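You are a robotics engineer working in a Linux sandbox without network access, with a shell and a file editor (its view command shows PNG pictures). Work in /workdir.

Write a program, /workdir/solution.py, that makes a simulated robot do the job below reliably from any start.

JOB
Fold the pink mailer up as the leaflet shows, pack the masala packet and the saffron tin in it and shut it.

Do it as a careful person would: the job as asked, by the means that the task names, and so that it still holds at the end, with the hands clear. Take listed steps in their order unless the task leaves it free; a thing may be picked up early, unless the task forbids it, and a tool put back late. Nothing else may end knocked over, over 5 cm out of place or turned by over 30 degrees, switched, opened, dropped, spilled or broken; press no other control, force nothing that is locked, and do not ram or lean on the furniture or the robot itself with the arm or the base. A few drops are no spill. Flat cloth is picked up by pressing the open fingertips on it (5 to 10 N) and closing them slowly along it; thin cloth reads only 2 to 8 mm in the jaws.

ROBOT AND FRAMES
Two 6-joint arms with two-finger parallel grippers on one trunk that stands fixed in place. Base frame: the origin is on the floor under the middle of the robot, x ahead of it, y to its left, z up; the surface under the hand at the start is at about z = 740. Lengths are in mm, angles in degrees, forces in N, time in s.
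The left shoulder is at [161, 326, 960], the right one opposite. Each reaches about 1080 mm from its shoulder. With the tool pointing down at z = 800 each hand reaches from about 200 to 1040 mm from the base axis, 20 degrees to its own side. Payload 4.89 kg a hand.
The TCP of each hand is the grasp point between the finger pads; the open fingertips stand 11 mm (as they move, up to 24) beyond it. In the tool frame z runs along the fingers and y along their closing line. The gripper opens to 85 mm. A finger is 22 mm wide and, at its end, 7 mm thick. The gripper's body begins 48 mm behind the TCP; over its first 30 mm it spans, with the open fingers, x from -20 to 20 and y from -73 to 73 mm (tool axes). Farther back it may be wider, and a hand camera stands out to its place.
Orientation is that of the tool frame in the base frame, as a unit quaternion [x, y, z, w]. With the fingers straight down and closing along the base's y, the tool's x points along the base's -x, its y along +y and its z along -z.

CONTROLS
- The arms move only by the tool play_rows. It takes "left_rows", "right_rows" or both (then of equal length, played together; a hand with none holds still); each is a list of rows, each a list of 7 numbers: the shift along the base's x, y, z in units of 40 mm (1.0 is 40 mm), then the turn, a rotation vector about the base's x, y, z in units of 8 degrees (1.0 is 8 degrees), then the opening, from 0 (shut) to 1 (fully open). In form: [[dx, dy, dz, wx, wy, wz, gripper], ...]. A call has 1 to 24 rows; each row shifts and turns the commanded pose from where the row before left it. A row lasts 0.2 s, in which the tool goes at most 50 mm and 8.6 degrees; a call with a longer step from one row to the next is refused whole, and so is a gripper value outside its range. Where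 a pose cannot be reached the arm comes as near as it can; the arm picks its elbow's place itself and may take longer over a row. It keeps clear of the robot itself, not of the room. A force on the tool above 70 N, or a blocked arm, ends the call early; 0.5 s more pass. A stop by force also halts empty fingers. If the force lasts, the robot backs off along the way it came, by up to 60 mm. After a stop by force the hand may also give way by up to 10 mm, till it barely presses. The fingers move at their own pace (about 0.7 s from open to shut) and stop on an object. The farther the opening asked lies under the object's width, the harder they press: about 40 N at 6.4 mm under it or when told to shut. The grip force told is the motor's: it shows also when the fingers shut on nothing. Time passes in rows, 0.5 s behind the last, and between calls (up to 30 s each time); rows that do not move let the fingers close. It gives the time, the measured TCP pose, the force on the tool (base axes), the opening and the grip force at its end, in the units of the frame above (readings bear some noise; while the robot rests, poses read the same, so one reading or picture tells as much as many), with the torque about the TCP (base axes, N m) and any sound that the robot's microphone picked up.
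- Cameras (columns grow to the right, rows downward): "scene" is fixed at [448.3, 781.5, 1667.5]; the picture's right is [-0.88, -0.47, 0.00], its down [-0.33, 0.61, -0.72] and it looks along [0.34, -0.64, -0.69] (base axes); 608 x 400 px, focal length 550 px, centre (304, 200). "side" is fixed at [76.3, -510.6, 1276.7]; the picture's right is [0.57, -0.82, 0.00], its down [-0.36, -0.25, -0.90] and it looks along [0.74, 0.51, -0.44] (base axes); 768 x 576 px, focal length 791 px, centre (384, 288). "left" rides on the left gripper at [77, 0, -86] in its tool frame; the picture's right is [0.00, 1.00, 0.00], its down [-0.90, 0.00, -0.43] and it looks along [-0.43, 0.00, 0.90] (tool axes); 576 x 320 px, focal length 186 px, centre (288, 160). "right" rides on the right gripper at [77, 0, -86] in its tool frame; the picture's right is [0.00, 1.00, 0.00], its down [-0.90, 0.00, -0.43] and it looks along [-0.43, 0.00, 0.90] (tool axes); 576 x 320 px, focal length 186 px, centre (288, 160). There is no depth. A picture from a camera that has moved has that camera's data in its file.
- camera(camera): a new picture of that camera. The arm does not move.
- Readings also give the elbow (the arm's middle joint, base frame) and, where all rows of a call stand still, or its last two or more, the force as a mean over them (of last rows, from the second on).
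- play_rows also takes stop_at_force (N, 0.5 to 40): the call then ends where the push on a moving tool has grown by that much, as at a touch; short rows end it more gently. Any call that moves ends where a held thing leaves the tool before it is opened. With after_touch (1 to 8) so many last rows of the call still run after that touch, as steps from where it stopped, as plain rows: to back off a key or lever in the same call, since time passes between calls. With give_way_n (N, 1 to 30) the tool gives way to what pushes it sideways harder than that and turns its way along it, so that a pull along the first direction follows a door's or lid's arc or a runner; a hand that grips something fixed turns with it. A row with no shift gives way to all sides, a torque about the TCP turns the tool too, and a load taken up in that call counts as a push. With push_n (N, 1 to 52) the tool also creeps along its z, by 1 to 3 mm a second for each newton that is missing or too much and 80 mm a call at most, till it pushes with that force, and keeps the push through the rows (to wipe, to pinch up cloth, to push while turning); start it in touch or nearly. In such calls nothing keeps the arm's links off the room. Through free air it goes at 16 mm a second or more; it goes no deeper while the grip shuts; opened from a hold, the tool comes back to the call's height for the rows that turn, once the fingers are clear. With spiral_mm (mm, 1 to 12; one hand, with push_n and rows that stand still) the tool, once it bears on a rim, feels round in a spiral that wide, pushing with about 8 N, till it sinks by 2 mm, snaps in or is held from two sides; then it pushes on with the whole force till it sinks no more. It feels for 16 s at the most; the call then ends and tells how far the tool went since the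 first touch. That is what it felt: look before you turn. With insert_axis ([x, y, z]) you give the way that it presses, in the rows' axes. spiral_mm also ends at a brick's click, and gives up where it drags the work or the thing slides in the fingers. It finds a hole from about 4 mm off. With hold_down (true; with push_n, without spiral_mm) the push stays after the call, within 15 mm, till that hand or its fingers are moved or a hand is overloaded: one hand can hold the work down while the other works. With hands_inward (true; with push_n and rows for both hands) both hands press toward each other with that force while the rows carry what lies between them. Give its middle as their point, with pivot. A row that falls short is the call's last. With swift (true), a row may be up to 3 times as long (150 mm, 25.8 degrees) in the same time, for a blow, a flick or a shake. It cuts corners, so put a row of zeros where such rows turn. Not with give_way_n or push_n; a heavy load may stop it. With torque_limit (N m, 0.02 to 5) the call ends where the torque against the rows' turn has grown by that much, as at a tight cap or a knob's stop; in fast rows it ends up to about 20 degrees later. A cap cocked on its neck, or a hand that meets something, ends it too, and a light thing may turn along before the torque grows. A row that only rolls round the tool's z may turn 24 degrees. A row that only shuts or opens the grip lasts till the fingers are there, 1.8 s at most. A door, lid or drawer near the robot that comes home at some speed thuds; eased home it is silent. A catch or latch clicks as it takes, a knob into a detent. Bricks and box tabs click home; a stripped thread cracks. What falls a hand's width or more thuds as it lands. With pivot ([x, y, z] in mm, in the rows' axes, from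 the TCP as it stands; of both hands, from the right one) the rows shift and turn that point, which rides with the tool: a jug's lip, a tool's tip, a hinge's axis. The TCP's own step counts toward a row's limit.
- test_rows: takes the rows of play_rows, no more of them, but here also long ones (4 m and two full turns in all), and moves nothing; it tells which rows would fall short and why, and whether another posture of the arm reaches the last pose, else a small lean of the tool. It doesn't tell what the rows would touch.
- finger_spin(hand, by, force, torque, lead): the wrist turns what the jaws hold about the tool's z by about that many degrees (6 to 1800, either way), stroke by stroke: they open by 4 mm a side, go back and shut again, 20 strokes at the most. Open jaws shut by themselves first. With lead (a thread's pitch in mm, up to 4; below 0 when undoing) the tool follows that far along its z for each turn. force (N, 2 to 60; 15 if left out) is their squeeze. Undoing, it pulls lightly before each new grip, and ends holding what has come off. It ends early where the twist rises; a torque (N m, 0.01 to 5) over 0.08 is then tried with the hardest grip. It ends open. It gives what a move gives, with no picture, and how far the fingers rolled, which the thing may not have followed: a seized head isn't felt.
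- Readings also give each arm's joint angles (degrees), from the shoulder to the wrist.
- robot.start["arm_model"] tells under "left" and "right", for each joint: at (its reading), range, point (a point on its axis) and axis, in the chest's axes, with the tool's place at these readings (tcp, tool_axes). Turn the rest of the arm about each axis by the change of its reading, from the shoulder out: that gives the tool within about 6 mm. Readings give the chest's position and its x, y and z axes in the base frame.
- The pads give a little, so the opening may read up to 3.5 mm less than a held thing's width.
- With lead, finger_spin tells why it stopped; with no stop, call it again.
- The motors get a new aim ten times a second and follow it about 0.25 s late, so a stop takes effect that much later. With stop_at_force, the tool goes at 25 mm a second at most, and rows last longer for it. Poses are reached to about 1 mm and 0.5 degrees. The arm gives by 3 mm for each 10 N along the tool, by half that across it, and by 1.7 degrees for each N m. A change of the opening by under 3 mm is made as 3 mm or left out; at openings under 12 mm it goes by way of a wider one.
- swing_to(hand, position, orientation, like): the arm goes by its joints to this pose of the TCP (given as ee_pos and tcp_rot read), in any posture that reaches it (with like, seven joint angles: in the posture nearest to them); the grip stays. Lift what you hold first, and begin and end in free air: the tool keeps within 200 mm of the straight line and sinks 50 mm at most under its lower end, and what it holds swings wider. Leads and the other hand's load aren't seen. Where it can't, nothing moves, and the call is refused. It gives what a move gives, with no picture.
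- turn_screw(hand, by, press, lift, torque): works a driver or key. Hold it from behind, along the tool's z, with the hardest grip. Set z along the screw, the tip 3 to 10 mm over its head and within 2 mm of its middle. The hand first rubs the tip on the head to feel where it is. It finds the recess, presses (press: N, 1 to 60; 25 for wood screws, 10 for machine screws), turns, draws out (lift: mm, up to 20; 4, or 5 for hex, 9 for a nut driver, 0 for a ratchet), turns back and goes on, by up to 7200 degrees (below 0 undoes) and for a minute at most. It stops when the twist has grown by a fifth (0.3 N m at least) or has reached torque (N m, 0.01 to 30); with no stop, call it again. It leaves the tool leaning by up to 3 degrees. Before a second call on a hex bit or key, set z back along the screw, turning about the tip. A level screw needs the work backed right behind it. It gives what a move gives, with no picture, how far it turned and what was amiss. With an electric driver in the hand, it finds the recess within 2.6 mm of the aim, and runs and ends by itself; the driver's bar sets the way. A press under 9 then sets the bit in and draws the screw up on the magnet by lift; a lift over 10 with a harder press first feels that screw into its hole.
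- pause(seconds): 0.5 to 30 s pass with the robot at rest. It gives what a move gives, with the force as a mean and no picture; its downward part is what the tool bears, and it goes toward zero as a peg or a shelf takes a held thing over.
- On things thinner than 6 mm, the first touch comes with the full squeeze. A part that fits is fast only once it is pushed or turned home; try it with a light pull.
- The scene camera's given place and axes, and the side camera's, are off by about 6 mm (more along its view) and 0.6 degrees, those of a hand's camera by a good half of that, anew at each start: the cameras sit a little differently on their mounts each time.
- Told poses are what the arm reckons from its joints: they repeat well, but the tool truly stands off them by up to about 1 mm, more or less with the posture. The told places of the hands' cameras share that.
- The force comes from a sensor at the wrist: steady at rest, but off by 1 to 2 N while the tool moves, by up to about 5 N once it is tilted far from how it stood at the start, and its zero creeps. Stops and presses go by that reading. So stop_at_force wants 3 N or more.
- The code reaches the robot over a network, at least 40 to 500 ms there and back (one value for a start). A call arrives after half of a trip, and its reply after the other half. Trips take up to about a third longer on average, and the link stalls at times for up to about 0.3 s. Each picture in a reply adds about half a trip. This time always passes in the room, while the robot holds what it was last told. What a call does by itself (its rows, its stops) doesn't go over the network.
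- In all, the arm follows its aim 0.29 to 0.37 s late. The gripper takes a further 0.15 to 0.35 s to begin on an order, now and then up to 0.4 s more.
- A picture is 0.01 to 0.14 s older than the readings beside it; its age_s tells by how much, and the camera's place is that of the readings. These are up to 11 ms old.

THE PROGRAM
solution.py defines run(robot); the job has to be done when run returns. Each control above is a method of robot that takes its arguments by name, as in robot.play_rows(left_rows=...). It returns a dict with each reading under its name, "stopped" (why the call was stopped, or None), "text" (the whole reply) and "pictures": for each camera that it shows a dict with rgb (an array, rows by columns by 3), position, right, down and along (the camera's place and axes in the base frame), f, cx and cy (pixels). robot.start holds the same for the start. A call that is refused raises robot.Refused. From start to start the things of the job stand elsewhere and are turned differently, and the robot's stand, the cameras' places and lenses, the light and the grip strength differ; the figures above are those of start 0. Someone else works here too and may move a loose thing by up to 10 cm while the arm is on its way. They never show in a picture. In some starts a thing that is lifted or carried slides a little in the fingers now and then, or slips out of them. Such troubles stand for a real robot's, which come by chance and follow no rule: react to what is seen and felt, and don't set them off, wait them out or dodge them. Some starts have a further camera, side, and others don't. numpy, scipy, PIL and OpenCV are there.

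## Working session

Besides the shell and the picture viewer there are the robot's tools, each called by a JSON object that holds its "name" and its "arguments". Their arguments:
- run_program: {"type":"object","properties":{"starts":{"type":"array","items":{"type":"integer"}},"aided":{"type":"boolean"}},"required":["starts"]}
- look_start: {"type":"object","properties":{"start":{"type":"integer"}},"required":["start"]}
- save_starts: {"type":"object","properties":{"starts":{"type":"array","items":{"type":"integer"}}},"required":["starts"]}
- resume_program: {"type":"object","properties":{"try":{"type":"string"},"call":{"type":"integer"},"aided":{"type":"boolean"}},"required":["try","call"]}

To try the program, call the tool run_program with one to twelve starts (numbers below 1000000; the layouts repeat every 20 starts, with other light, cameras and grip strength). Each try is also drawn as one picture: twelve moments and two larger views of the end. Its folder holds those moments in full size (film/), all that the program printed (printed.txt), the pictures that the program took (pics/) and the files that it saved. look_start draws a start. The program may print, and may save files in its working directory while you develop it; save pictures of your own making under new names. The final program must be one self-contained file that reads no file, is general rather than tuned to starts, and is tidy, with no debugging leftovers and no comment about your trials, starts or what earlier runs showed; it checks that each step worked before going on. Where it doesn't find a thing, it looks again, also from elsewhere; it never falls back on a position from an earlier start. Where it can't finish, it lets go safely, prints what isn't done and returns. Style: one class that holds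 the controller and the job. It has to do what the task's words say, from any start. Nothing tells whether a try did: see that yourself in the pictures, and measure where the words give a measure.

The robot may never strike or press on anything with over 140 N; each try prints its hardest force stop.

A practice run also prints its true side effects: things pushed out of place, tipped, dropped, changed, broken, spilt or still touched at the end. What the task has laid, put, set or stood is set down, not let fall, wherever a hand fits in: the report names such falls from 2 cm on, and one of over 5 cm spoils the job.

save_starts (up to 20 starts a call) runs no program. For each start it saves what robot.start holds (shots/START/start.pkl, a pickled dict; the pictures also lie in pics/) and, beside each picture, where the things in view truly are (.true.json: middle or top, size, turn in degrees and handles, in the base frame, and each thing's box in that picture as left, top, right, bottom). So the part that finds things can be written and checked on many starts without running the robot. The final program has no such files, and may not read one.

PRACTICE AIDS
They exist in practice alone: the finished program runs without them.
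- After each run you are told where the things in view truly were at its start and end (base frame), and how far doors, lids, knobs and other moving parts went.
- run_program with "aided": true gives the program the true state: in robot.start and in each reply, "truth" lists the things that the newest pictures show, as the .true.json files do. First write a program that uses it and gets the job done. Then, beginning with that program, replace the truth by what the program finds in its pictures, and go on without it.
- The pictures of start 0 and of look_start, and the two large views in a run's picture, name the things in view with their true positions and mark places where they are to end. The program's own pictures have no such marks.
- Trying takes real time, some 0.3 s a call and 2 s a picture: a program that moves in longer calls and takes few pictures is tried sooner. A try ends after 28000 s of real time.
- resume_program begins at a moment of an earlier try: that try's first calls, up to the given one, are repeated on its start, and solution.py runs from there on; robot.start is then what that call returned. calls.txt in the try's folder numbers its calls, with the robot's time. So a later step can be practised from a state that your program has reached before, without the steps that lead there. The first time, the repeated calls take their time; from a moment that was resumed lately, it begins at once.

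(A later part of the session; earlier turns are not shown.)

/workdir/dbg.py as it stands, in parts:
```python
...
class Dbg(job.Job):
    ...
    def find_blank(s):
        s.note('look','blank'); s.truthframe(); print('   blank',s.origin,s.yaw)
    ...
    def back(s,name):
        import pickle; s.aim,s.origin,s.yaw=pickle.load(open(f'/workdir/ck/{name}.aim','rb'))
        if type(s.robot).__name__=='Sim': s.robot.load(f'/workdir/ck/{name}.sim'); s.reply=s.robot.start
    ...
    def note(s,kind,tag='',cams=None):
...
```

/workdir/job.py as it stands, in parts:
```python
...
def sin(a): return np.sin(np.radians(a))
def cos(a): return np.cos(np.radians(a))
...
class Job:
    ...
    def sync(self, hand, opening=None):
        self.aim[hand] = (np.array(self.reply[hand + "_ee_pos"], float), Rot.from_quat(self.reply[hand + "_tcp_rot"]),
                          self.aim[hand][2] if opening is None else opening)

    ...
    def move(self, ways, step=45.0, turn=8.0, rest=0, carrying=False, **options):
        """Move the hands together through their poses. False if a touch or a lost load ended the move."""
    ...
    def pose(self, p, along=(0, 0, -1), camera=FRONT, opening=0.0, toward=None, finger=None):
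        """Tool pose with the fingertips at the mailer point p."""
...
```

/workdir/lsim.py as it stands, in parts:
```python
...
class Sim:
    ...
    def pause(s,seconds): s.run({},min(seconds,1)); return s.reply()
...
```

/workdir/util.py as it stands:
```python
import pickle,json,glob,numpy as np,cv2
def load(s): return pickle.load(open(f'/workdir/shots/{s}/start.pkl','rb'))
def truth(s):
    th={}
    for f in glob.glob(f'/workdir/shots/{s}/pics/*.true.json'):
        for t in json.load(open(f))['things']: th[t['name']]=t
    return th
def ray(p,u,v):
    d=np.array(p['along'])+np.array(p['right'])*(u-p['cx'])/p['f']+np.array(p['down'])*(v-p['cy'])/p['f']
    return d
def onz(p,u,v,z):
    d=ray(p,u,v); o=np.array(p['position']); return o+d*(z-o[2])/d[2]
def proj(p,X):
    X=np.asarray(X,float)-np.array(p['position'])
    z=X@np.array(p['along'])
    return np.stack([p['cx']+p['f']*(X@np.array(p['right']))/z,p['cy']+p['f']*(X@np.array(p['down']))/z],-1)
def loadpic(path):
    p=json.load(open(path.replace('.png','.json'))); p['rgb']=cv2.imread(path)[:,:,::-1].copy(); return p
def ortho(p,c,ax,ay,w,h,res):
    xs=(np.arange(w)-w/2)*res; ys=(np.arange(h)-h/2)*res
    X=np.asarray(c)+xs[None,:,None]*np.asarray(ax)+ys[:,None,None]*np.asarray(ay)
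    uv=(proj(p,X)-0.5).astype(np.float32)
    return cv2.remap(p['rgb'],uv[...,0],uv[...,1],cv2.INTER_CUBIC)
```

View /workdir/runs/020_start4/film.png

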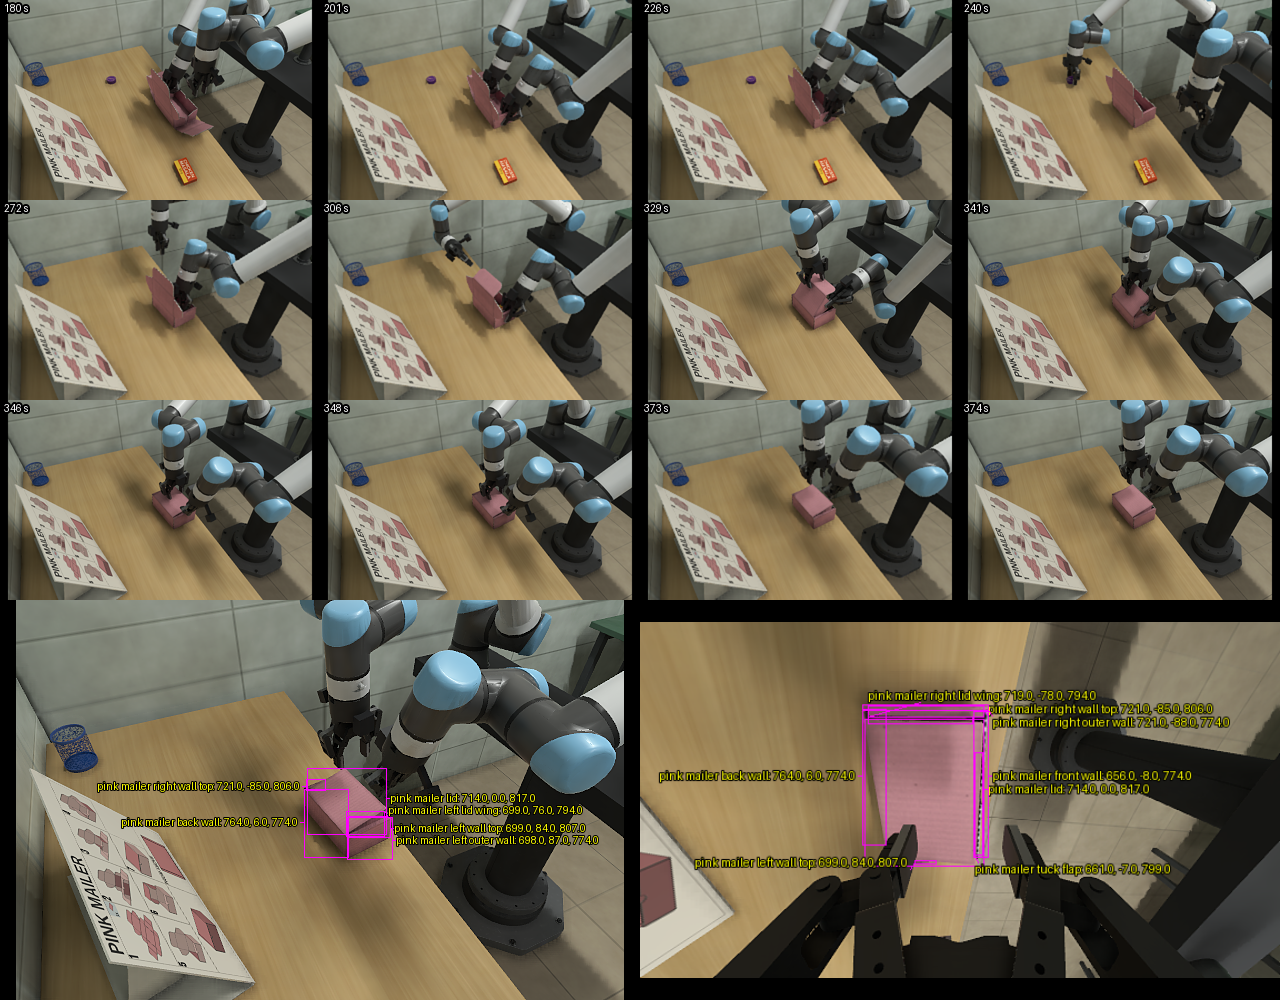

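```bash
cd /workdir && tail -8 runs/020*/calls.txt | cut -c1-200 && cat > solution.py <<'E'
import sys; sys.path.insert(0,'/workdir')
from dbg import *
def run(robot):
    d=Dbg(robot); d.back('wings'); d.edge=620; d.cams=('scene',); d.n=208; d.pre=''; d.cut=300
    d.sync('left',0); d.sync('right',56)
    d.find_blank()
    d.move({'left':d.pose((-200,-60,200),camera=(-1,-1,0))})
    at=lambda z:d.pose((0,-30,z),(0,sin(10),-cos(10)))
    d.move({'right':[at(160),at(100)]},rest=2)
    for z in (82,76,72,68,64,60,56):
        d.move({'right':at(z)},step=4,rest=2); d.note('look',f'z{z}')
    d.move({'right':at(90)},step=6,rest=2); d.note('look','up')
    d.move({'right':at(160)}); robot.pause(seconds=20); d.note('look','later',('scene','left','right','side'))
E
```

```text
206 351.1 s play_rows
207 352.4 s play_rows
208 352.6 s camera
209 373.3 s pause
210 373.4 s camera
211 373.7 s camera
212 373.9 s camera
213 374.1 s camera
```

{"name": "resume_program", "arguments": {"try": "020_start4", "call": 208, "aided": true}}

```text
start 4: the program ran to its end; ended at 396 s after 25 calls; force stops 0; side effects: none; picture: runs/021_start4/film.png
truly, at the start (base frame, mm): pink mailer middle [734.0, -31.0, 741.0], turned -73.0 degrees; masala packet middle [805.0, 284.0, 749.0], turned 86.0 degrees; pink mailer inside top [738.0, -30.0, 743.0], turned -73.0 degrees; saffron tin middle [905.0, -335.0, 749.0], turned -39.0 degrees; pink mailer left inner wall middle [679.0, 153.0, 741.0], turned to 0.0 degrees (shut 90.0, open 0.0); pink mailer left wall top middle [689.0, 119.0, 741.0], turned to 0.0 degrees (shut 90.0, open 0.0); pink mailer left outer wall middle [699.0, 85.0, 741.0], turned to -0.0 degrees (shut 90.0, open 0.0); pink mailer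 left back ear middle [784.0, 97.0, 741.0], turned to 0.0 degrees (shut 90.0, open 0.0); pink mailer left front ear middle [621.0, 48.0, 741.0], turned to -0.0 degrees (shut 90.0, open 0.0); pink mailer left lid wing middle [869.0, 115.0, 741.0], turned to 0.0 degrees (shut 90.0, open 0.0); pink mailer right inner wall middle [789.0, -215.0, 741.0], turned to 0.0 degrees (shut 90.0, open 0.0); pink mailer right front ear middle [684.0, -160.0, 741.0], turned to -0.0 degrees (shut 90.0, open 0.0); pink mailer right wall top middle [779.0, -181.0, 741.0], turned to 0.0 degrees (shut 90.0, open 0.0); pink mailer back wall middle [817.0, -6.0, 741.0], turned to -0.0 degrees (shut 90.0, open 0.0); pink mailer right outer wall middle [769.0, -147.0, 741.0], turned to -0.0 degrees (shut 90.0, open 0.0); pink mailer front wall middle [651.0, -56.0, 741.0], turned to 0.0 degrees (shut 90.0, open 0.0)
truly, at the end (base frame, mm): pink mailer lid middle [710.0, -1.0, 804.0], turned to 91.5 degrees (shut 90.0, open 0.0); pink mailer right wall top middle [721.0, -85.0, 806.0], turned to 90.7 degrees (shut 90.0, open 0.0); pink mailer left wall top middle [699.0, 84.0, 807.0], turned to 86.1 degrees (shut 90.0, open 0.0); pink mailer front wall middle [656.0, -8.0, 774.0], turned to 89.3 degrees (shut 90.0, open 0.0); pink mailer tuck flap middle [659.0, -7.0, 773.0], turned to 88.1 degrees (shut 90.0, open 0.0); pink mailer left lid wing middle [702.0, 76.0, 780.0], turned to 89.1 degrees (shut 90.0, open 0.0); pink mailer left inner wall middle [700.0, 80.0, 775.0], turned to 93.3 degrees (shut 90.0, open 0.0); pink mailer right inner wall middle [721.0, -81.0, 774.0], turned to 88.6 degrees (shut 90.0, open 0.0); pink mailer back wall middle [763.0, 6.0, 774.0], turned to 91.0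 degrees (shut 90.0, open 0.0); pink mailer right outer wall middle [721.0, -88.0, 774.0], turned to 89.6 degrees (shut 90.0, open 0.0); pink mailer left outer wall middle [699.0, 87.0, 774.0], turned to 89.6 degrees (shut 90.0, open 0.0)
truly, parts that move: pink mailer left inner wall turns from 90 (shut) to 0 (open) degrees: 0 at the start, 0 to 93.3 on the way, 93.3 at the end; pink mailer left wall top turns from 90 (shut) to 0 (open) degrees: 0 at the start, 0 to 86.2 on the way, 86.1 at the end; pink mailer left outer wall turns from 90 (shut) to 0 (open) degrees: -0 at the start, -0 to 90.3 on the way, 89.6 at the end; pink mailer left back ear turns from 90 (shut) to 0 (open) degrees: 0 at the start, 0 to 0 on the way, 0 at the end; pink mailer left front ear turns from 90 (shut) to 0 (open) degrees: -0 at the start, -0 to 89.9 on the way, 89.5 at the end; pink mailer left lid wing turns from 90 (shut) to 0 (open) degrees: 0 at the start, 0 to 92.7 on the way, 89.1 at the end; pink mailer right inner wall turns from 90 (shut) to 0 (open) degrees: 0 at the start, 0 to 88.6 on the way, 88.6 at the end; pink mailer right front ear turns from 90 (shut) to 0 (open) degrees: -0 at the start, -0 to 89.5 on the way, 89.5 at the end
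 #209 [blank] d(1.5,3.8,1.0) -1.0deg tilt 0 mas(-22,1,12;85) saf(42,19,12;49) L=80 LWT=86 TF=97 LLW=89 RLW=89 LIW=93 RIW=88 BW=88  
   blank [710.  -1. 740.] -83.0
210 t=355.0 L(-200,-60,200.3) F(0.8,-0.8,-0.3) w0.0 R(14,-21,162.7) F(0.5,-0.4,0.0) w55.6
211 t=359.0 L(-200,-60,200.3) F(0.6,-0.4,-0.3) w0.0 R(-0,-30,100.8) F(-0.2,-0.7,0.3) w0.0
212 t=361.1 L(-200,-60,200.3) F(0.5,-0.5,-0.3) w0.0 R(-0,-30,82.7) F(0.0,-0.7,1.9) w0.0
 #213 [z82] d(0.0,0.0,1.0) 0.0deg tilt 0 mas(-24,-3,12;86) saf(40,16,12;50) L=83 TF=95 LWT=86 RLW=89 LLW=89 RIW=88 LIW=93 BW=89  
214 t=362.9 L(-200,-60,200.3) F(0.3,-0.5,-0.3) w0.0 R(-0,-31,76.7) F(-0.1,-1.1,1.4) w0.0
 #215 [z76] d(0.0,0.0,1.0) 0.0deg tilt 0 mas(-24,-3,12;86) saf(40,16,12;50) L=86 TF=93 LWT=86 RLW=89 LLW=89 RIW=88 LIW=93 BW=90  
216 t=364.4 L(-200,-60,200.3) F(0.6,-0.4,-0.3) w0.0 R(-0,-30,73.0) F(-0.4,-0.1,1.6) w0.0
 #217 [z72] d(0.0,0.0,1.0) 0.0deg tilt 0 mas(-24,-3,12;86) saf(40,16,12;50) L=88 TF=91 LWT=86 RLW=89 LLW=89 LIW=93 BW=90 RIW=88  
218 t=366.0 L(-200,-60,200.3) F(0.3,-0.4,-0.1) w0.0 R(-0,-30,68.7) F(-0.5,-0.4,2.0) w0.0
 #219 [z68] d(0.0,0.0,1.0) 0.0deg tilt 0 mas(-24,-3,12;86) saf(40,16,12;50) L=91 TF=89 LWT=86 RLW=89 LLW=89 LIW=93 BW=90  
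220 t=367.6 L(-200,-60,200.4) F(0.4,-0.5,-0.1) w0.0 R(-1,-30,66.0) F(0.2,-2.1,4.3) w0.0
 #221 [z64] d(0.0,0.0,1.0) 0.0deg tilt 0 mas(-23,-2,12;86) saf(40,16,12;50) L=92 TF=88 LWT=86 RLW=89 LLW=89 LIW=93 BW=91  
222 t=369.1 L(-200,-60,200.5) F(0.4,-0.5,-0.2) w0.0 R(-1,-31,65.6) F(-0.1,-4.5,10.8) w0.0
 #223 [z60] d(0.0,0.0,1.0) 0.0deg tilt 0 mas(-23,-2,12;86) saf(40,16,12;50) L=92 TF=88 LWT=86 RLW=89 LLW=89 LIW=93 BW=91  
224 t=370.7 L(-200,-61,200.1) F(0.4,-0.3,-0.1) w0.0 R(-1,-31,65.1) F(1.0,-6.2,18.6) w0.0
 #225 [z56] d(0.0,0.0,1.0) 0.0deg tilt 0 mas(-23,-2,12;86) saf(40,16,12;50) L=92 TF=88 LWT=86 RLW=89 LLW=89 BW=91 LIW=93  
226 t=373.3 L(-200,-60,199.7) F(0.4,-0.2,-0.2) w0.0 R(0,-30,90.1) F(0.2,-0.9,-0.6) w0.0
 #227 [up] d(0.0,0.0,1.0) 0.0deg tilt 0 mas(-23,-2,12;86) saf(40,16,12;50) L=92 TF=88 LWT=86 RLW=89 LLW=89 BW=91 LIW=93  
228 t=374.6 L(-200,-60,199.6) F(0.3,-0.2,-0.1) w0.0 R(-0,-30,160.6) F(0.0,-0.7,-0.1) w0.0
 #232 [later] d(0.0,0.0,1.0) 0.0deg tilt 0 mas(-23,-2,12;86) saf(40,16,12;50) L=92 LWT=86 TF=88 RLW=89 LLW=89 LIW=93 BW=91
```

```bash
cd /workdir
cat kin.py; python3 - <<'E'
from util import *
for s in range(20):
    th=truth(s); st=load(s)
    m=th['pink mailer']; p=th.get('masala packet'); t=th.get('saffron tin')
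    print(s,m['centre'],m['yaw'],m.get('size'),'| P',p and p['centre'],p and p['yaw'],'| T',t and t['centre'],'| L',np.round(st['left_ee_pos']),'R',np.round(st['right_ee_pos']),list(st['pictures']))
print(st.keys()); print(st['pictures']['left'].keys()); print(json.dumps(th['pink mailer lid'] if 'pink mailer lid' in th else m))
E
```

```text
import numpy as np, pickle
from scipy.spatial.transform import Rotation as Rot
def rod(a,t):
    K=np.array([[0,-a[2],a[1]],[a[2],0,-a[0]],[-a[1],a[0],0]]); return np.eye(3)+np.sin(t)*K+(1-np.cos(t))*K@K
class Arm:
    def __init__(s,m):
        k=[0,1,3,4,5,6]; o=np.array([0,0,960.])
        s.at=np.array(m['at'])[k]; s.rng=np.array(m['range'])[k]; s.pt=np.array(m['point'])[k]+o
        s.ax=np.array(m['axis'])[k]; s.ax/=np.linalg.norm(s.ax,axis=1)[:,None]
        s.tcp=np.array(m['tcp'])+o; s.R0=Rot.from_matrix(np.array(m['tool_axes']).T).as_matrix(); s.q=s.at.copy()
    def fk(s,q):
        R=np.eye(3); t=np.zeros(3); P=[];A=[]
        for i in range(6):
            P.append(R@s.pt[i]+t); A.append(R@s.ax[i])
            r=rod(s.ax[i],np.radians(q[i]-s.at[i])); t=t+R@(s.pt[i]-r@s.pt[i]); R=R@r
        return R@s.tcp+t,R@s.R0,np.array(P),np.array(A)
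    def ik(s,p,R,q=None,it=30):
        q=(s.q if q is None else q).copy()
        for _ in range(it):
            t,Rt,P,A=s.fk(q); e=np.r_[p-t,200*Rot.from_matrix(R@Rt.T).as_rotvec()]
            if np.linalg.norm(e)<0.05: break
            J=np.vstack([np.cross(A,t-P).T,200*A.T])
            dq=np.degrees(np.linalg.solve(J.T@J+25*np.eye(6),J.T@e)); dq*=min(1,15/np.abs(dq).max())
            q=np.clip(q+dq,s.rng[:,0],s.rng[:,1])
        return q,np.linalg.norm(e)
    def caps(s,q=None):
        t,R,P,A=s.fk(s.q if q is None else q); z=R[:,2]
        w=t-242*z; d=P[4]-P[3]; d/=np.linalg.norm(d); e=w-P[4]; e/=np.linalg.norm(e)
        return [('upper',P[1],P[2]+(P[1]-s.pt[0]*[1,1,0]-[0,0,960])*0.95,55),('fore',P[2],P[3],42),('w1',P[3]-10*d,P[3]+120*d,42),('w2',P[4]-10*e,w,42),('w3',w-20*z,w+100*z,40)]
0 [784.0, -75.0, 741.0] 28.0 [176.0, 108.0, 3.0] | P [1009.0, 354.0, 749.0] 14.0 | T [863.0, -256.0, 749.0] | L [ 414.  602. 1045.] R [ 614. -250. 1055.] ['scene', 'right', 'left', 'side']
1 [719.0, 15.0, 741.0] -112.0 [176.0, 108.0, 3.0] | P [824.0, 294.0, 749.0] 30.0 | T [733.0, -262.0, 749.0] | L [ 596.  269. 1019.] R [ 519. -211. 1046.] ['scene', 'right', 'left', 'side']
2 [786.0, -184.0, 741.0] -12.0 [176.0, 108.0, 3.0] | P [796.0, 249.0, 749.0] 111.0 | T [815.0, -430.0, 749.0] | L [ 542.  141. 1038.] R [ 546. -380.  990.] ['scene', 'right', 'left', 'side']
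3 [848.0, 31.0, 741.0] 50.0 [176.0, 108.0, 3.0] | P [753.0, 338.0, 749.0] -120.0 | T [815.0, -307.0, 749.0] | L [ 660.  261. 1049.] R [ 567. -242. 1062.] ['scene', 'right', 'left', 'side']
4 [734.0, -31.0, 741.0] -73.0 [176.0, 108.0, 3.0] | P [805.0, 284.0, 749.0] 86.0 | T [905.0, -335.0, 749.0] | L [703. 207. 987.] R [ 696. -322. 1045.] ['scene', 'right', 'left', 'side']
5 [806.0, 127.0, 741.0] 176.0 [176.0, 108.0, 3.0] | P [646.0, 343.0, 749.0] 122.0 | T [632.0, -144.0, 749.0] | L [626. 312. 974.] R [ 547. -123. 1072.] ['scene', 'right', 'left', 'side']
6 [744.0, 56.0, 741.0] -123.0 [176.0, 108.0, 3.0] | P [719.0, 286.0, 749.0] -35.0 | T [838.0, -333.0, 749.0] | L [ 497.  260. 1081.] R [ 578. -218. 1071.] ['scene', 'right', 'left', 'side']
7 [859.0, 27.0, 741.0] 57.0 [176.0, 108.0, 3.0] | P [817.0, 444.0, 749.0] -34.0 | T [888.0, -304.0, 749.0] | L [ 564.  313. 1062.] R [ 657. -178. 1050.] ['scene', 'right', 'left', 'side']
8 [728.0, 59.0, 741.0] -81.0 [176.0, 108.0, 3.0] | P [708.0, 436.0, 749.0] -122.0 | T [791.0, -247.0, 749.0] | L [ 664.  342. 1039.] R [ 575. -228.  993.] ['scene', 'right', 'left', 'side']
9 [730.0, -14.0, 741.0] -113.0 [176.0, 108.0, 3.0] | P [890.0, 203.0, 749.0] 120.0 | T [682.0, -319.0, 749.0] | L [ 520.  211. 1043.] R [ 649. -274. 1044.] ['scene', 'right', 'left', 'side']
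10 [744.0, -82.0, 741.0] -112.0 [176.0, 108.0, 3.0] | P [812.0, 245.0, 749.0] 65.0 | T [727.0, -380.0, 749.0] | L [ 600.  167. 1072.] R [ 653. -353. 1022.] ['scene', 'right', 'left', 'side']
11 [819.0, -128.0, 741.0] 32.0 [176.0, 108.0, 3.0] | P [998.0, 270.0, 749.0] 46.0 | T [915.0, -359.0, 749.0] | L [ 428.  574. 1107.] R [ 536. -337. 1082.] ['scene', 'right', 'left', 'side']
12 [743.0, 6.0, 741.0] -120.0 [176.0, 108.0, 3.0] | P [795.0, 307.0, 749.0] 122.0 | T [808.0, -295.0, 749.0] | L [ 691.  246. 1035.] R [ 710. -332. 1011.] ['scene', 'right', 'left', 'side']
13 [744.0, -123.0, 741.0] -66.0 [176.0, 108.0, 3.0] | P [672.0, 368.0, 749.0] 178.0 | T [707.0, -341.0, 749.0] | L [ 539.  155. 1077.] R [ 536. -305.  997.] ['scene', 'right', 'left', 'side']
14 [817.0, -49.0, 741.0] 131.0 [176.0, 108.0, 3.0] | P [792.0, 262.0, 749.0] -102.0 | T [868.0, -378.0, 749.0] | L [ 541.  146. 1066.] R [ 542. -246. 1064.] ['scene', 'right', 'left', 'side']
15 [765.0, 0.0, 741.0] -62.0 [176.0, 108.0, 3.0] | P [925.0, 355.0, 749.0] 72.0 | T [729.0, -289.0, 749.0] | L [ 622.  270. 1021.] R [ 533. -172. 1012.] ['scene', 'right', 'left', 'side']
16 [735.0, 29.0, 741.0] -69.0 [176.0, 108.0, 3.0] | P [851.0, 347.0, 749.0] -101.0 | T [782.0, -314.0, 749.0] | L [ 646.  312. 1008.] R [ 583. -174. 1034.] ['scene', 'right', 'left', 'side']
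17 [746.0, -22.0, 741.0] -115.0 [176.0, 108.0, 3.0] | P [736.0, 315.0, 749.0] -145.0 | T [823.0, -350.0, 749.0] | L [ 592.  298. 1032.] R [ 634. -278. 1063.] ['scene', 'right', 'left', 'side']
18 [805.0, 92.0, 741.0] 151.0 [176.0, 108.0, 3.0] | P [837.0, 305.0, 749.0] -86.0 | T [829.0, -378.0, 749.0] | L [624. 329. 978.] R [ 572. -256. 1046.] ['scene', 'right', 'left', 'side']
19 [738.0, 51.0, 741.0] -103.0 [176.0, 108.0, 3.0] | P [955.0, 361.0, 749.0] -166.0 | T [786.0, -242.0, 749.0] | L [ 558.  315. 1039.] R [ 545. -131. 1060.] ['scene', 'right', 'left', 'side']
dict_keys(['stopped', 'text', 't', 'left_ee_pos', 'left_tcp_rot', 'left_force', 'left_torque', 'left_gripper_width', 'left_finger_force', 'left_joint angles', 'left_elbow', 'right_ee_pos', 'right_tcp_rot', 'right_force', 'right_torque', 'right_gripper_width', 'right_finger_force', 'right_joint angles', 'right_elbow', 'chest position', 'chest axes', 'pictures', 'arm_model'])
dict_keys(['position', 'right', 'down', 'along', 'f', 'cx', 'cy', 'age_s', 'rgb'])
{"name": "pink mailer", "centre": [738.0, 51.0, 741.0], "size": [176.0, 108.0, 3.0], "yaw": -103.0, "tilt": 0, "foot_top_z": [740.0, 743.0], "box": [139, 162, 217, 207]}
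```

```bash
cd /workdir && python3 - <<'E'
import cv2,glob,numpy as np
fs=sorted(glob.glob('runs/*/pics/*_left.png')+glob.glob('runs/*/pics/*_right.png'))
print(len(fs)); print([f.split('/')[1][:3]+':'+f.split('/')[-1][:-4] for f in fs])
E
python3 -c "import cv2,scipy,numpy;print(cv2.__version__,scipy.__version__,numpy.__version__)"
```

```text
35
['002:000_left', '002:000_right', '002:002_right', '002:005_right', '002:007_right', '002:010_right', '002:012_right', '002:014_right', '002:016_right', '002:019_right', '002:021_right', '002:023_right', '003:000_left', '003:000_right', '006:000_left', '006:000_right', '009:000_left', '009:000_right', '010:000_left', '010:000_right', '011:000_left', '011:000_right', '015:121_right', '015:152_right', '015:153_left', '016:180_left', '016:181_right', '017:186_right', '018:187_right', '019:239_left', '019:240_right', '020:253_left', '020:254_right', '021:276_left', '021:277_right']
4.12.0 1.16.1 2.3.5
```

```bash
cd /workdir && python3 - <<'E'
import cv2,glob,numpy as np
fs=['shots/4/pics/000_left.png','shots/12/pics/000_right.png',glob.glob('runs/015*/pics/121_right.png')[0],glob.glob('runs/016*/pics/180_left.png')[0]]
import os
fs=[f if os.path.exists(f) else glob.glob(os.path.dirname(f)+'/*'+f.split('_')[-1])[0] for f in fs]
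ims=[cv2.resize(cv2.imread(f),None,fx=1.4,fy=1.4,interpolation=cv2.INTER_CUBIC) for f in fs]
cv2.imwrite('v/s.png',np.vstack([np.hstack(ims[:2]),np.hstack(ims[2:])]))
E
```

```text
(no output)
```

View /workdir/v/s.png

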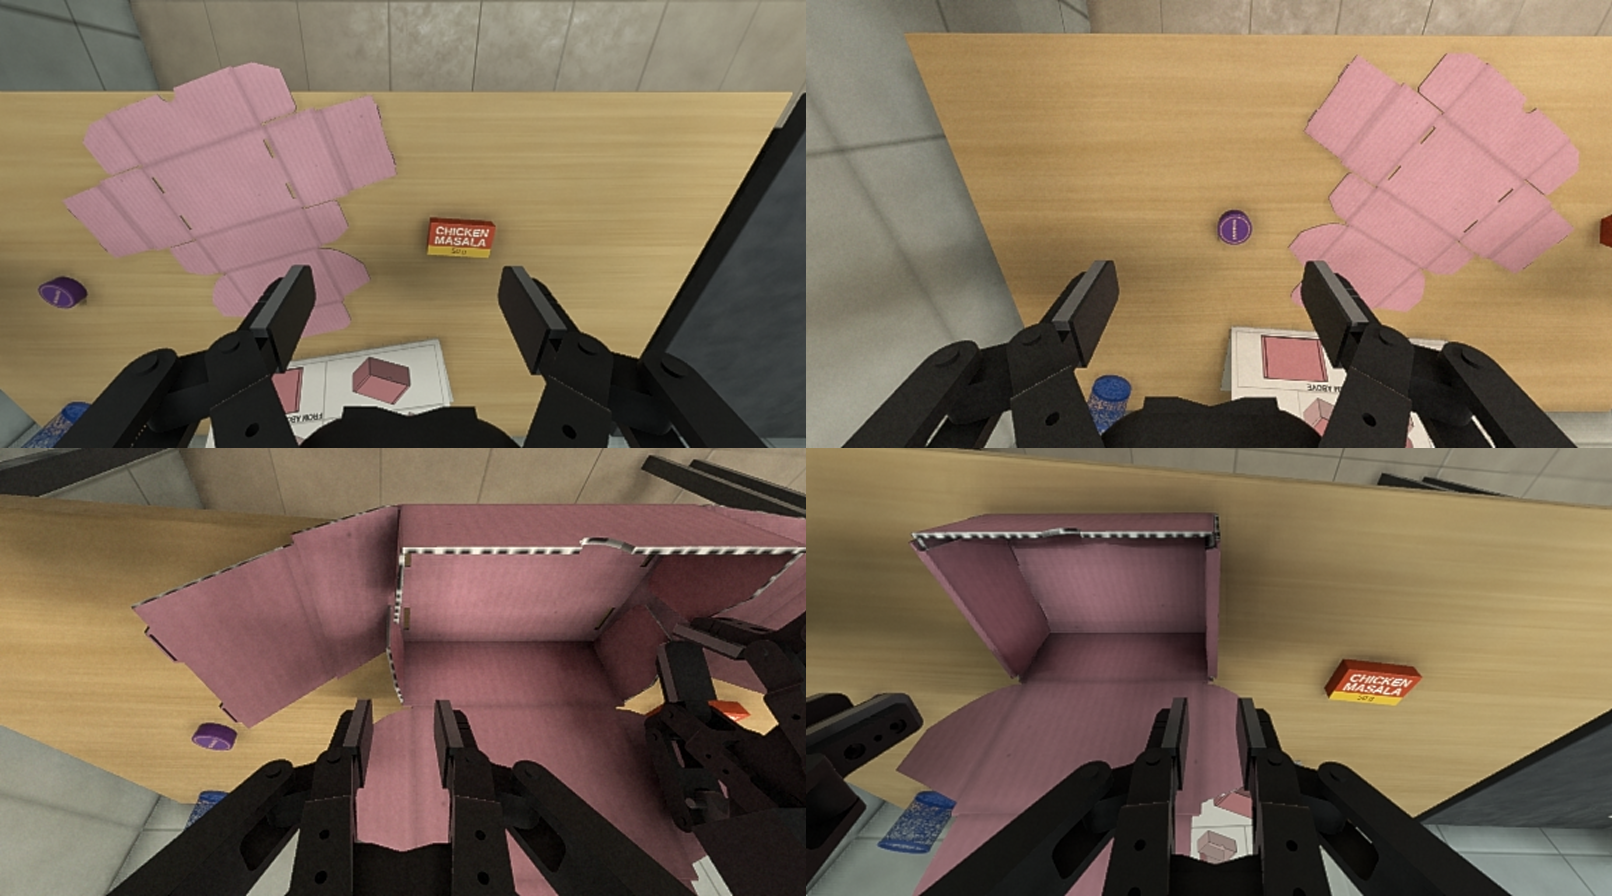

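```bash
cd /workdir && sed -n 1,60p lsim.py | cut -c1-260
```

```text
import numpy as np, mujoco, cv2, pickle, os
from scipy.spatial.transform import Rotation as Rot
from scipy.spatial import ConvexHull
from kin import Arm
H=('left','right')
def panels():
    P={'base':(None,None,None,[(-88,-54),(88,-54),(88,54),(-88,54)],0),
       'front wall':('base',(0,-54),(-1,0),[(-85,-54),(85,-54),(85,-118),(-85,-118)],170),
       'back wall':('base',(0,54),(1,0),[(-85,54),(85,54),(85,119),(-85,119)],170),
       'lid':('back wall',(0,119),(1,0),[(-77,119),(77,119),(77,223.6),(-77,223.6)],154),
       'tuck flap':('lid',(0,223.6),(1,0),[(-73,223.6),(73,223.6),(73,265),(68,277),(56,281.6),(-56,281.6),(-68,277),(-73,265)],146)}
    for n,s in(('left',-1),('right',1)):
        m=lambda L:[(s*a,b) for a,b in L]
        P[n+' front ear']=('front wall',(s*85,-87),(0,-s),m([(85,-57),(133,-57),(133,-96),(100,-112),(85,-115)]),60)
        P[n+' back ear']=('back wall',(s*85,87),(0,-s),m([(85,57),(133,57),(133,96),(100,112),(85,115)]),60)
        P[n+' outer wall']=('base',(s*88.2,0),(0,-s),m([(88.2,-54),(153.2,-54),(153.2,54),(88.2,54)]),108)
        P[n+' wall top']=(n+' outer wall',(s*153.2,0),(0,-s),m([(153.2,-52),(160.1,-52),(160.1,52),(153.2,52)]),104)
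        P[n+' inner wall']=(n+' wall top',(s*160.1,0),(0,-s),m([(160.1,-51.5),(222,-49),(222,49),(160.1,51.5)]),103)
        P[n+' lid wing']=('lid',(s*77,170),(0,-s),m([(77,121),(90,123),(104,131),(120,147),(133,167),(133,196),(77,218)]),97)
    return P
def f(a): return ' '.join(f'{x/1000:.6f}' for x in np.ravel(a))
def prism(poly,x0,x1): return [(x,a,b) for a,b in poly for x in(x0,x1)]
def cyl(r,z0,z1,n=12): return [(r*np.cos(t),r*np.sin(t),z) for t in np.arange(n)*2*np.pi/n for z in(z0,z1)]
def box(x0,x1,y0,y1,z0,z1): return [(x,y,z) for x in(x0,x1) for y in(y0,y1) for z in(z0,z1)]
class Refused(Exception): pass
class Sim:
    Refused=Refused
    def __init__(s,c=(640,0),yaw=-90,edge=615,mu=0.45,mup=0.7,muc=0.4,angles=None,items=None,k=1.0):
        s.meshes=[]; s.P=panels(); s.edge=edge; s.k=k
        def mesh(name,pts,col,extra=''):
            s.meshes.append((name,np.array(pts,float),col)); return f'<geom name="{name}" type="mesh" mesh="{name}" {extra}/>'
        def body(n):
            par,piv,ax,poly,L=s.P[n]; o=np.array([*piv,0] if par else [0,0,0.])
            po=np.array([*s.P[par][1],0] if par and s.P[par][1] else [0,0,0.])
            g=mesh(n,[(a-o[0],b-o[1],z) for a,b in poly for z in(-1.5,1.5)],(190,170,240),f'density="150" friction="{muc}"')
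            j=f'<joint name="{n}" axis="{ax[0]} {ax[1]} 0" range="-60 {100 if "wall top" in n else 178}" armature="4e-5" damping="{L*6e-5}"/>' if par else '<freejoint name="mailer"/>'
            pos=f(o-po) if par else f([c[0],c[1],741.5]); e='' if par else f'euler="0 0 {yaw}"'
            return f'<body name="{n}" pos="{pos}" {e}>{j}{g}'+''.join(body(k) for k in s.P if s.P[k][0]==n)+'</body>'
        X=body('base'); eq='';act='';ex=''
        for n in H: ex+=f'<exclude body1="{n} inner wall" body2="{n} outer wall"/>'
        ex=''
        for i,h in enumerate(H):
            a=f'contype="{2<<i}" conaffinity="{1|(4>>i)}" priority="1" friction="{mup}" mass="0.01"'; G=(70,70,70) if i else (110,90,60)
            b=mesh(h+':body',cyl(37.5,-150,-93),G,a)+mesh(h+':palm',prism([(-42,-95),(42,-95),(42,-80),(20,-50),(-20,-50),(-42,-80)],-15,15),G,a)
            b+=mesh(h+':cam',box(65,97,-14,14,-112,-82),G,a)+mesh(h+':stalk',[(37,y,z) for y in(-5,5) for z in(-126,-116)]+[(70,y,z) for y in(-5,5) for z in(-110,-100)],G,a)+mesh(h+':box',box(-53,-32,-20,20,-118,-82),G,a)+mesh(h+':wrist',cyl(40,-290,-150),(170
            for sg in(1,-1):
                m=lambda L:[(sg*p,q) for p,q in L]; t=f'{h}:{"P" if sg>0 else "N"}'
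                J=lambda n:f'<joint name="{t}{n}" axis="{sg} 0 0" armature="0.001" damping="0.02"/>'
                b+=f'<body pos="{f([0,sg*13.2,-77.5])}">{J("1")}'+mesh(t+'link',prism(m([(-5,4),(4,-5),(42,40),(33,49)]),-19.5,19.5),G,a)
                b+=f'<body pos="{f([0,sg*37,44])}">{J("2")}'+mesh(t+'pad',prism(m([(-7.5,7),(0,7),(0,44.5),(-7.5,44.5)]),-11,11),(150,150,150),a)
                b+=mesh(t+'fol',prism(m([(-5,-3),(-5,5),(20,-12),(24,-6)]),-13.5,13.5)+prism(m([(-1,39),(5,39)]),-7.5,7.5),G,a)+'</body></body>'
                b+=f'<body pos="{f([0,sg*30.6,-83.5])}">{J("3")}<inertial pos="0 0 0" mass="0.01" diaginertia="1e-5 1e-5 1e-5"/><body pos="{f([0,sg*31.5,-4.1])}">{J("4")}'+mesh(t+'coup',prism(m([(-6,-5),(6,-6),(12,52),(0,52)]),-14,14),G,a)+'</body></body>'
                eq+=f'<joint joint1="{t}2" joint2="{t}1" polycoef="0 -1 0 0 0" solimp="0.99 0.999 0.001"/><joint joint1="{t}3" joint2="{t}1"/><joint joint1="{t}4" joint2="{t}1" polycoef="0 0.025 0 0 0"/>'
            eq+=f'<joint joint1="{h}:N1" joint2="{h}:P1" solimp="0.99 0.999 0.001"/>'
            act+=f'<position joint="{h}:P1" kp="70" kv="1" forcerange="-4 4"/>'
            X+=f'<body name="{h}" gravcomp="1"><freejoint name="{h}"/><inertial pos="0 0 0" mass="2" diaginertia="0.01 0.01 0.01"/>{b}</body>'
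        X+=mesh('table',box(edge,edge+700,-700,700,715,740),(110,170,210),f'friction="{mu}" priority="1"').replace('type="mesh" mesh="table"',f'type="box" size="0.35 0.7 0.0125" pos="{f([edge+350,0,727.5])}"')
        items=items or [(850,380,20),(850,-380,0)]
        X+=f'<body name="masala packet" pos="{f([*items[0][:2],749.5])}" euler="0 0 {items[0][2]}"><freejoint name="masala packet"/>'+mesh('packet',box(-44,44,-25,25,-9.5,9.5),(30,60,200),'mass="0.055" friction="0.4"')+'</body>'
        X+=f'<body name="saffron tin" pos="{f([*items[1][:2],749.5])}"><freejoint name="saffron tin"/>'+mesh('tin',cyl(25,-9.5,9.5,24),(130,30,100),'mass="0.02" friction="0.4"')+'</body>'
```

```bash
cd /workdir && cat > c1.py <<'E'
from util import *
N=500
def chroma(rgb):
    l=np.log(cv2.GaussianBlur(rgb,(0,0),0.7).astype(np.float32)+6); return l[...,0]-l[...,1],l[...,2]-l[...,1],l.max(2)
H=np.zeros((N,N)); H2=np.zeros((N,N))
for s in range(20):
    st=load(s); o=[]
    for c,p in st['pictures'].items():
        a,b,v=chroma(p['rgb'])
        w=(b<-0.3)&(a>0.05)&(a<0.45)&(b>-0.9)&(v>4.3); a0,b0=np.median(a[w]),np.median(b[w])
        k=(b-b0>0.35)&(a-a0>0.02)&(v>4.5)
        o.append(f"{c[:2]} w({a0:.2f},{b0:.2f},{np.exp(np.median(v[w])):.0f}) p({np.median(a[k]):.2f},{np.median(b[k]):.2f})")
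        m=v>np.log(45)
        H+=np.histogram2d(b[m],a[m],N,[[-1.5,1],[-1,1.5]])[0]
        H2+=np.histogram2d(b[m]-b0-0.55,a[m]-a0+0.2,N,[[-1.5,1],[-1,1.5]])[0]
    print(s,' '.join(o))
im=np.hstack([cv2.applyColorMap((np.log1p(h)/np.log1p(h.max())*255).astype(np.uint8),cv2.COLORMAP_TURBO) for h in (H,H2)])
for k in (0,N):
    cv2.line(im,(k+200,0),(k+200,N),(255,255,255),1); cv2.line(im,(k,300),(k+N,300),(255,255,255),1)
cv2.imwrite('v/s.png',im)
E
python3 c1.py
```

```text
0 sc w(0.17,-0.37,191) p(0.28,0.03) ri w(0.17,-0.37,197) p(0.29,0.02) le w(0.19,-0.36,206) p(0.30,0.01) si w(0.18,-0.36,202) p(0.30,0.03)
1 sc w(0.13,-0.33,144) p(0.25,0.08) ri w(0.16,-0.33,160) p(0.27,0.07) le w(0.17,-0.36,143) p(0.29,0.05) si w(0.16,-0.35,162) p(0.28,0.05)
2 sc w(0.26,-0.43,177) p(0.38,-0.02) ri w(0.19,-0.42,144) p(0.31,-0.01) le w(0.20,-0.44,184) p(0.32,-0.03) si w(0.23,-0.42,255) p(0.31,-0.02)
3 sc w(0.15,-0.33,166) p(0.27,0.06) ri w(0.15,-0.33,184) p(0.26,0.06) le w(0.17,-0.33,195) p(0.29,0.06) si w(0.18,-0.36,199) p(0.30,0.04)
4 sc w(0.16,-0.39,162) p(0.28,0.01) ri w(0.19,-0.41,152) p(0.31,0.01) le w(0.13,-0.36,168) p(0.25,0.04) si w(0.17,-0.40,172) p(0.28,0.01)
5 sc w(0.15,-0.35,193) p(0.27,0.04) ri w(0.15,-0.35,208) p(0.26,0.04) le w(0.19,-0.36,204) p(0.31,0.02) si w(0.14,-0.31,193) p(0.25,0.07)
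6 sc w(0.15,-0.34,174) p(0.26,0.06) ri w(0.18,-0.36,181) p(0.30,0.04) le w(0.17,-0.34,195) p(0.28,0.05) si w(0.16,-0.34,198) p(0.28,0.04)
7 sc w(0.19,-0.40,172) p(0.32,0.01) ri w(0.15,-0.38,162) p(0.28,0.03) le w(0.20,-0.41,152) p(0.32,0.01) si w(0.18,-0.42,153) p(0.30,-0.01)
8 sc w(0.14,-0.34,146) p(0.27,0.07) ri w(0.14,-0.34,149) p(0.26,0.07) le w(0.12,-0.33,151) p(0.25,0.08) si w(0.15,-0.35,153) p(0.28,0.06)
9 sc w(0.19,-0.39,170) p(0.31,0.02) ri w(0.20,-0.39,165) p(0.32,0.02) le w(0.26,-0.43,190) p(0.37,-0.02) si w(0.18,-0.36,163) p(0.30,0.04)
10 sc w(0.18,-0.34,167) p(0.30,0.07) ri w(0.16,-0.34,134) p(0.28,0.07) le w(0.15,-0.32,175) p(0.27,0.08) si w(0.16,-0.32,169) p(0.28,0.09)
11 sc w(0.16,-0.35,205) p(0.27,0.04) ri w(0.19,-0.38,195) p(0.30,0.01) le w(0.15,-0.33,218) p(0.26,0.05) si w(0.20,-0.36,216) p(0.31,0.03)
12 sc w(0.22,-0.42,198) p(0.33,-0.02) ri w(0.20,-0.41,189) p(0.31,0.00) le w(0.15,-0.36,199) p(0.26,0.03) si w(0.20,-0.42,181) p(0.31,-0.02)
13 sc w(0.17,-0.38,191) p(0.29,0.02) ri w(0.18,-0.36,217) p(0.29,0.03) le w(0.17,-0.38,194) p(0.29,0.02) si w(0.17,-0.38,188) p(0.29,0.02)
14 sc w(0.20,-0.42,190) p(0.32,-0.01) ri w(0.19,-0.41,201) p(0.30,-0.01) le w(0.19,-0.41,182) p(0.30,-0.01) si w(0.19,-0.40,229) p(0.30,-0.01)
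15 sc w(0.20,-0.41,162) p(0.32,0.01) ri w(0.20,-0.44,149) p(0.32,-0.03) le w(0.19,-0.41,152) p(0.32,0.00) si w(0.19,-0.41,163) p(0.32,-0.02)
16 sc w(0.13,-0.34,148) p(0.25,0.07) ri w(0.11,-0.33,149) p(0.23,0.08) le w(0.13,-0.33,181) p(0.24,0.07) si w(0.12,-0.33,182) p(0.24,0.07)
17 sc w(0.13,-0.36,182) p(0.25,0.04) ri w(0.11,-0.36,166) p(0.23,0.04) le w(0.14,-0.36,193) p(0.26,0.04) si w(0.18,-0.40,184) p(0.30,0.00)
18 sc w(0.15,-0.41,173) p(0.26,-0.01) ri w(0.19,-0.43,191) p(0.31,-0.03) le w(0.18,-0.40,209) p(0.29,-0.01) si w(0.18,-0.40,193) p(0.30,-0.01)
19 sc w(0.21,-0.40,153) p(0.33,0.02) ri w(0.19,-0.38,162) p(0.31,0.03) le w(0.17,-0.37,166) p(0.29,0.03) si w(0.15,-0.35,160) p(0.27,0.06)
```

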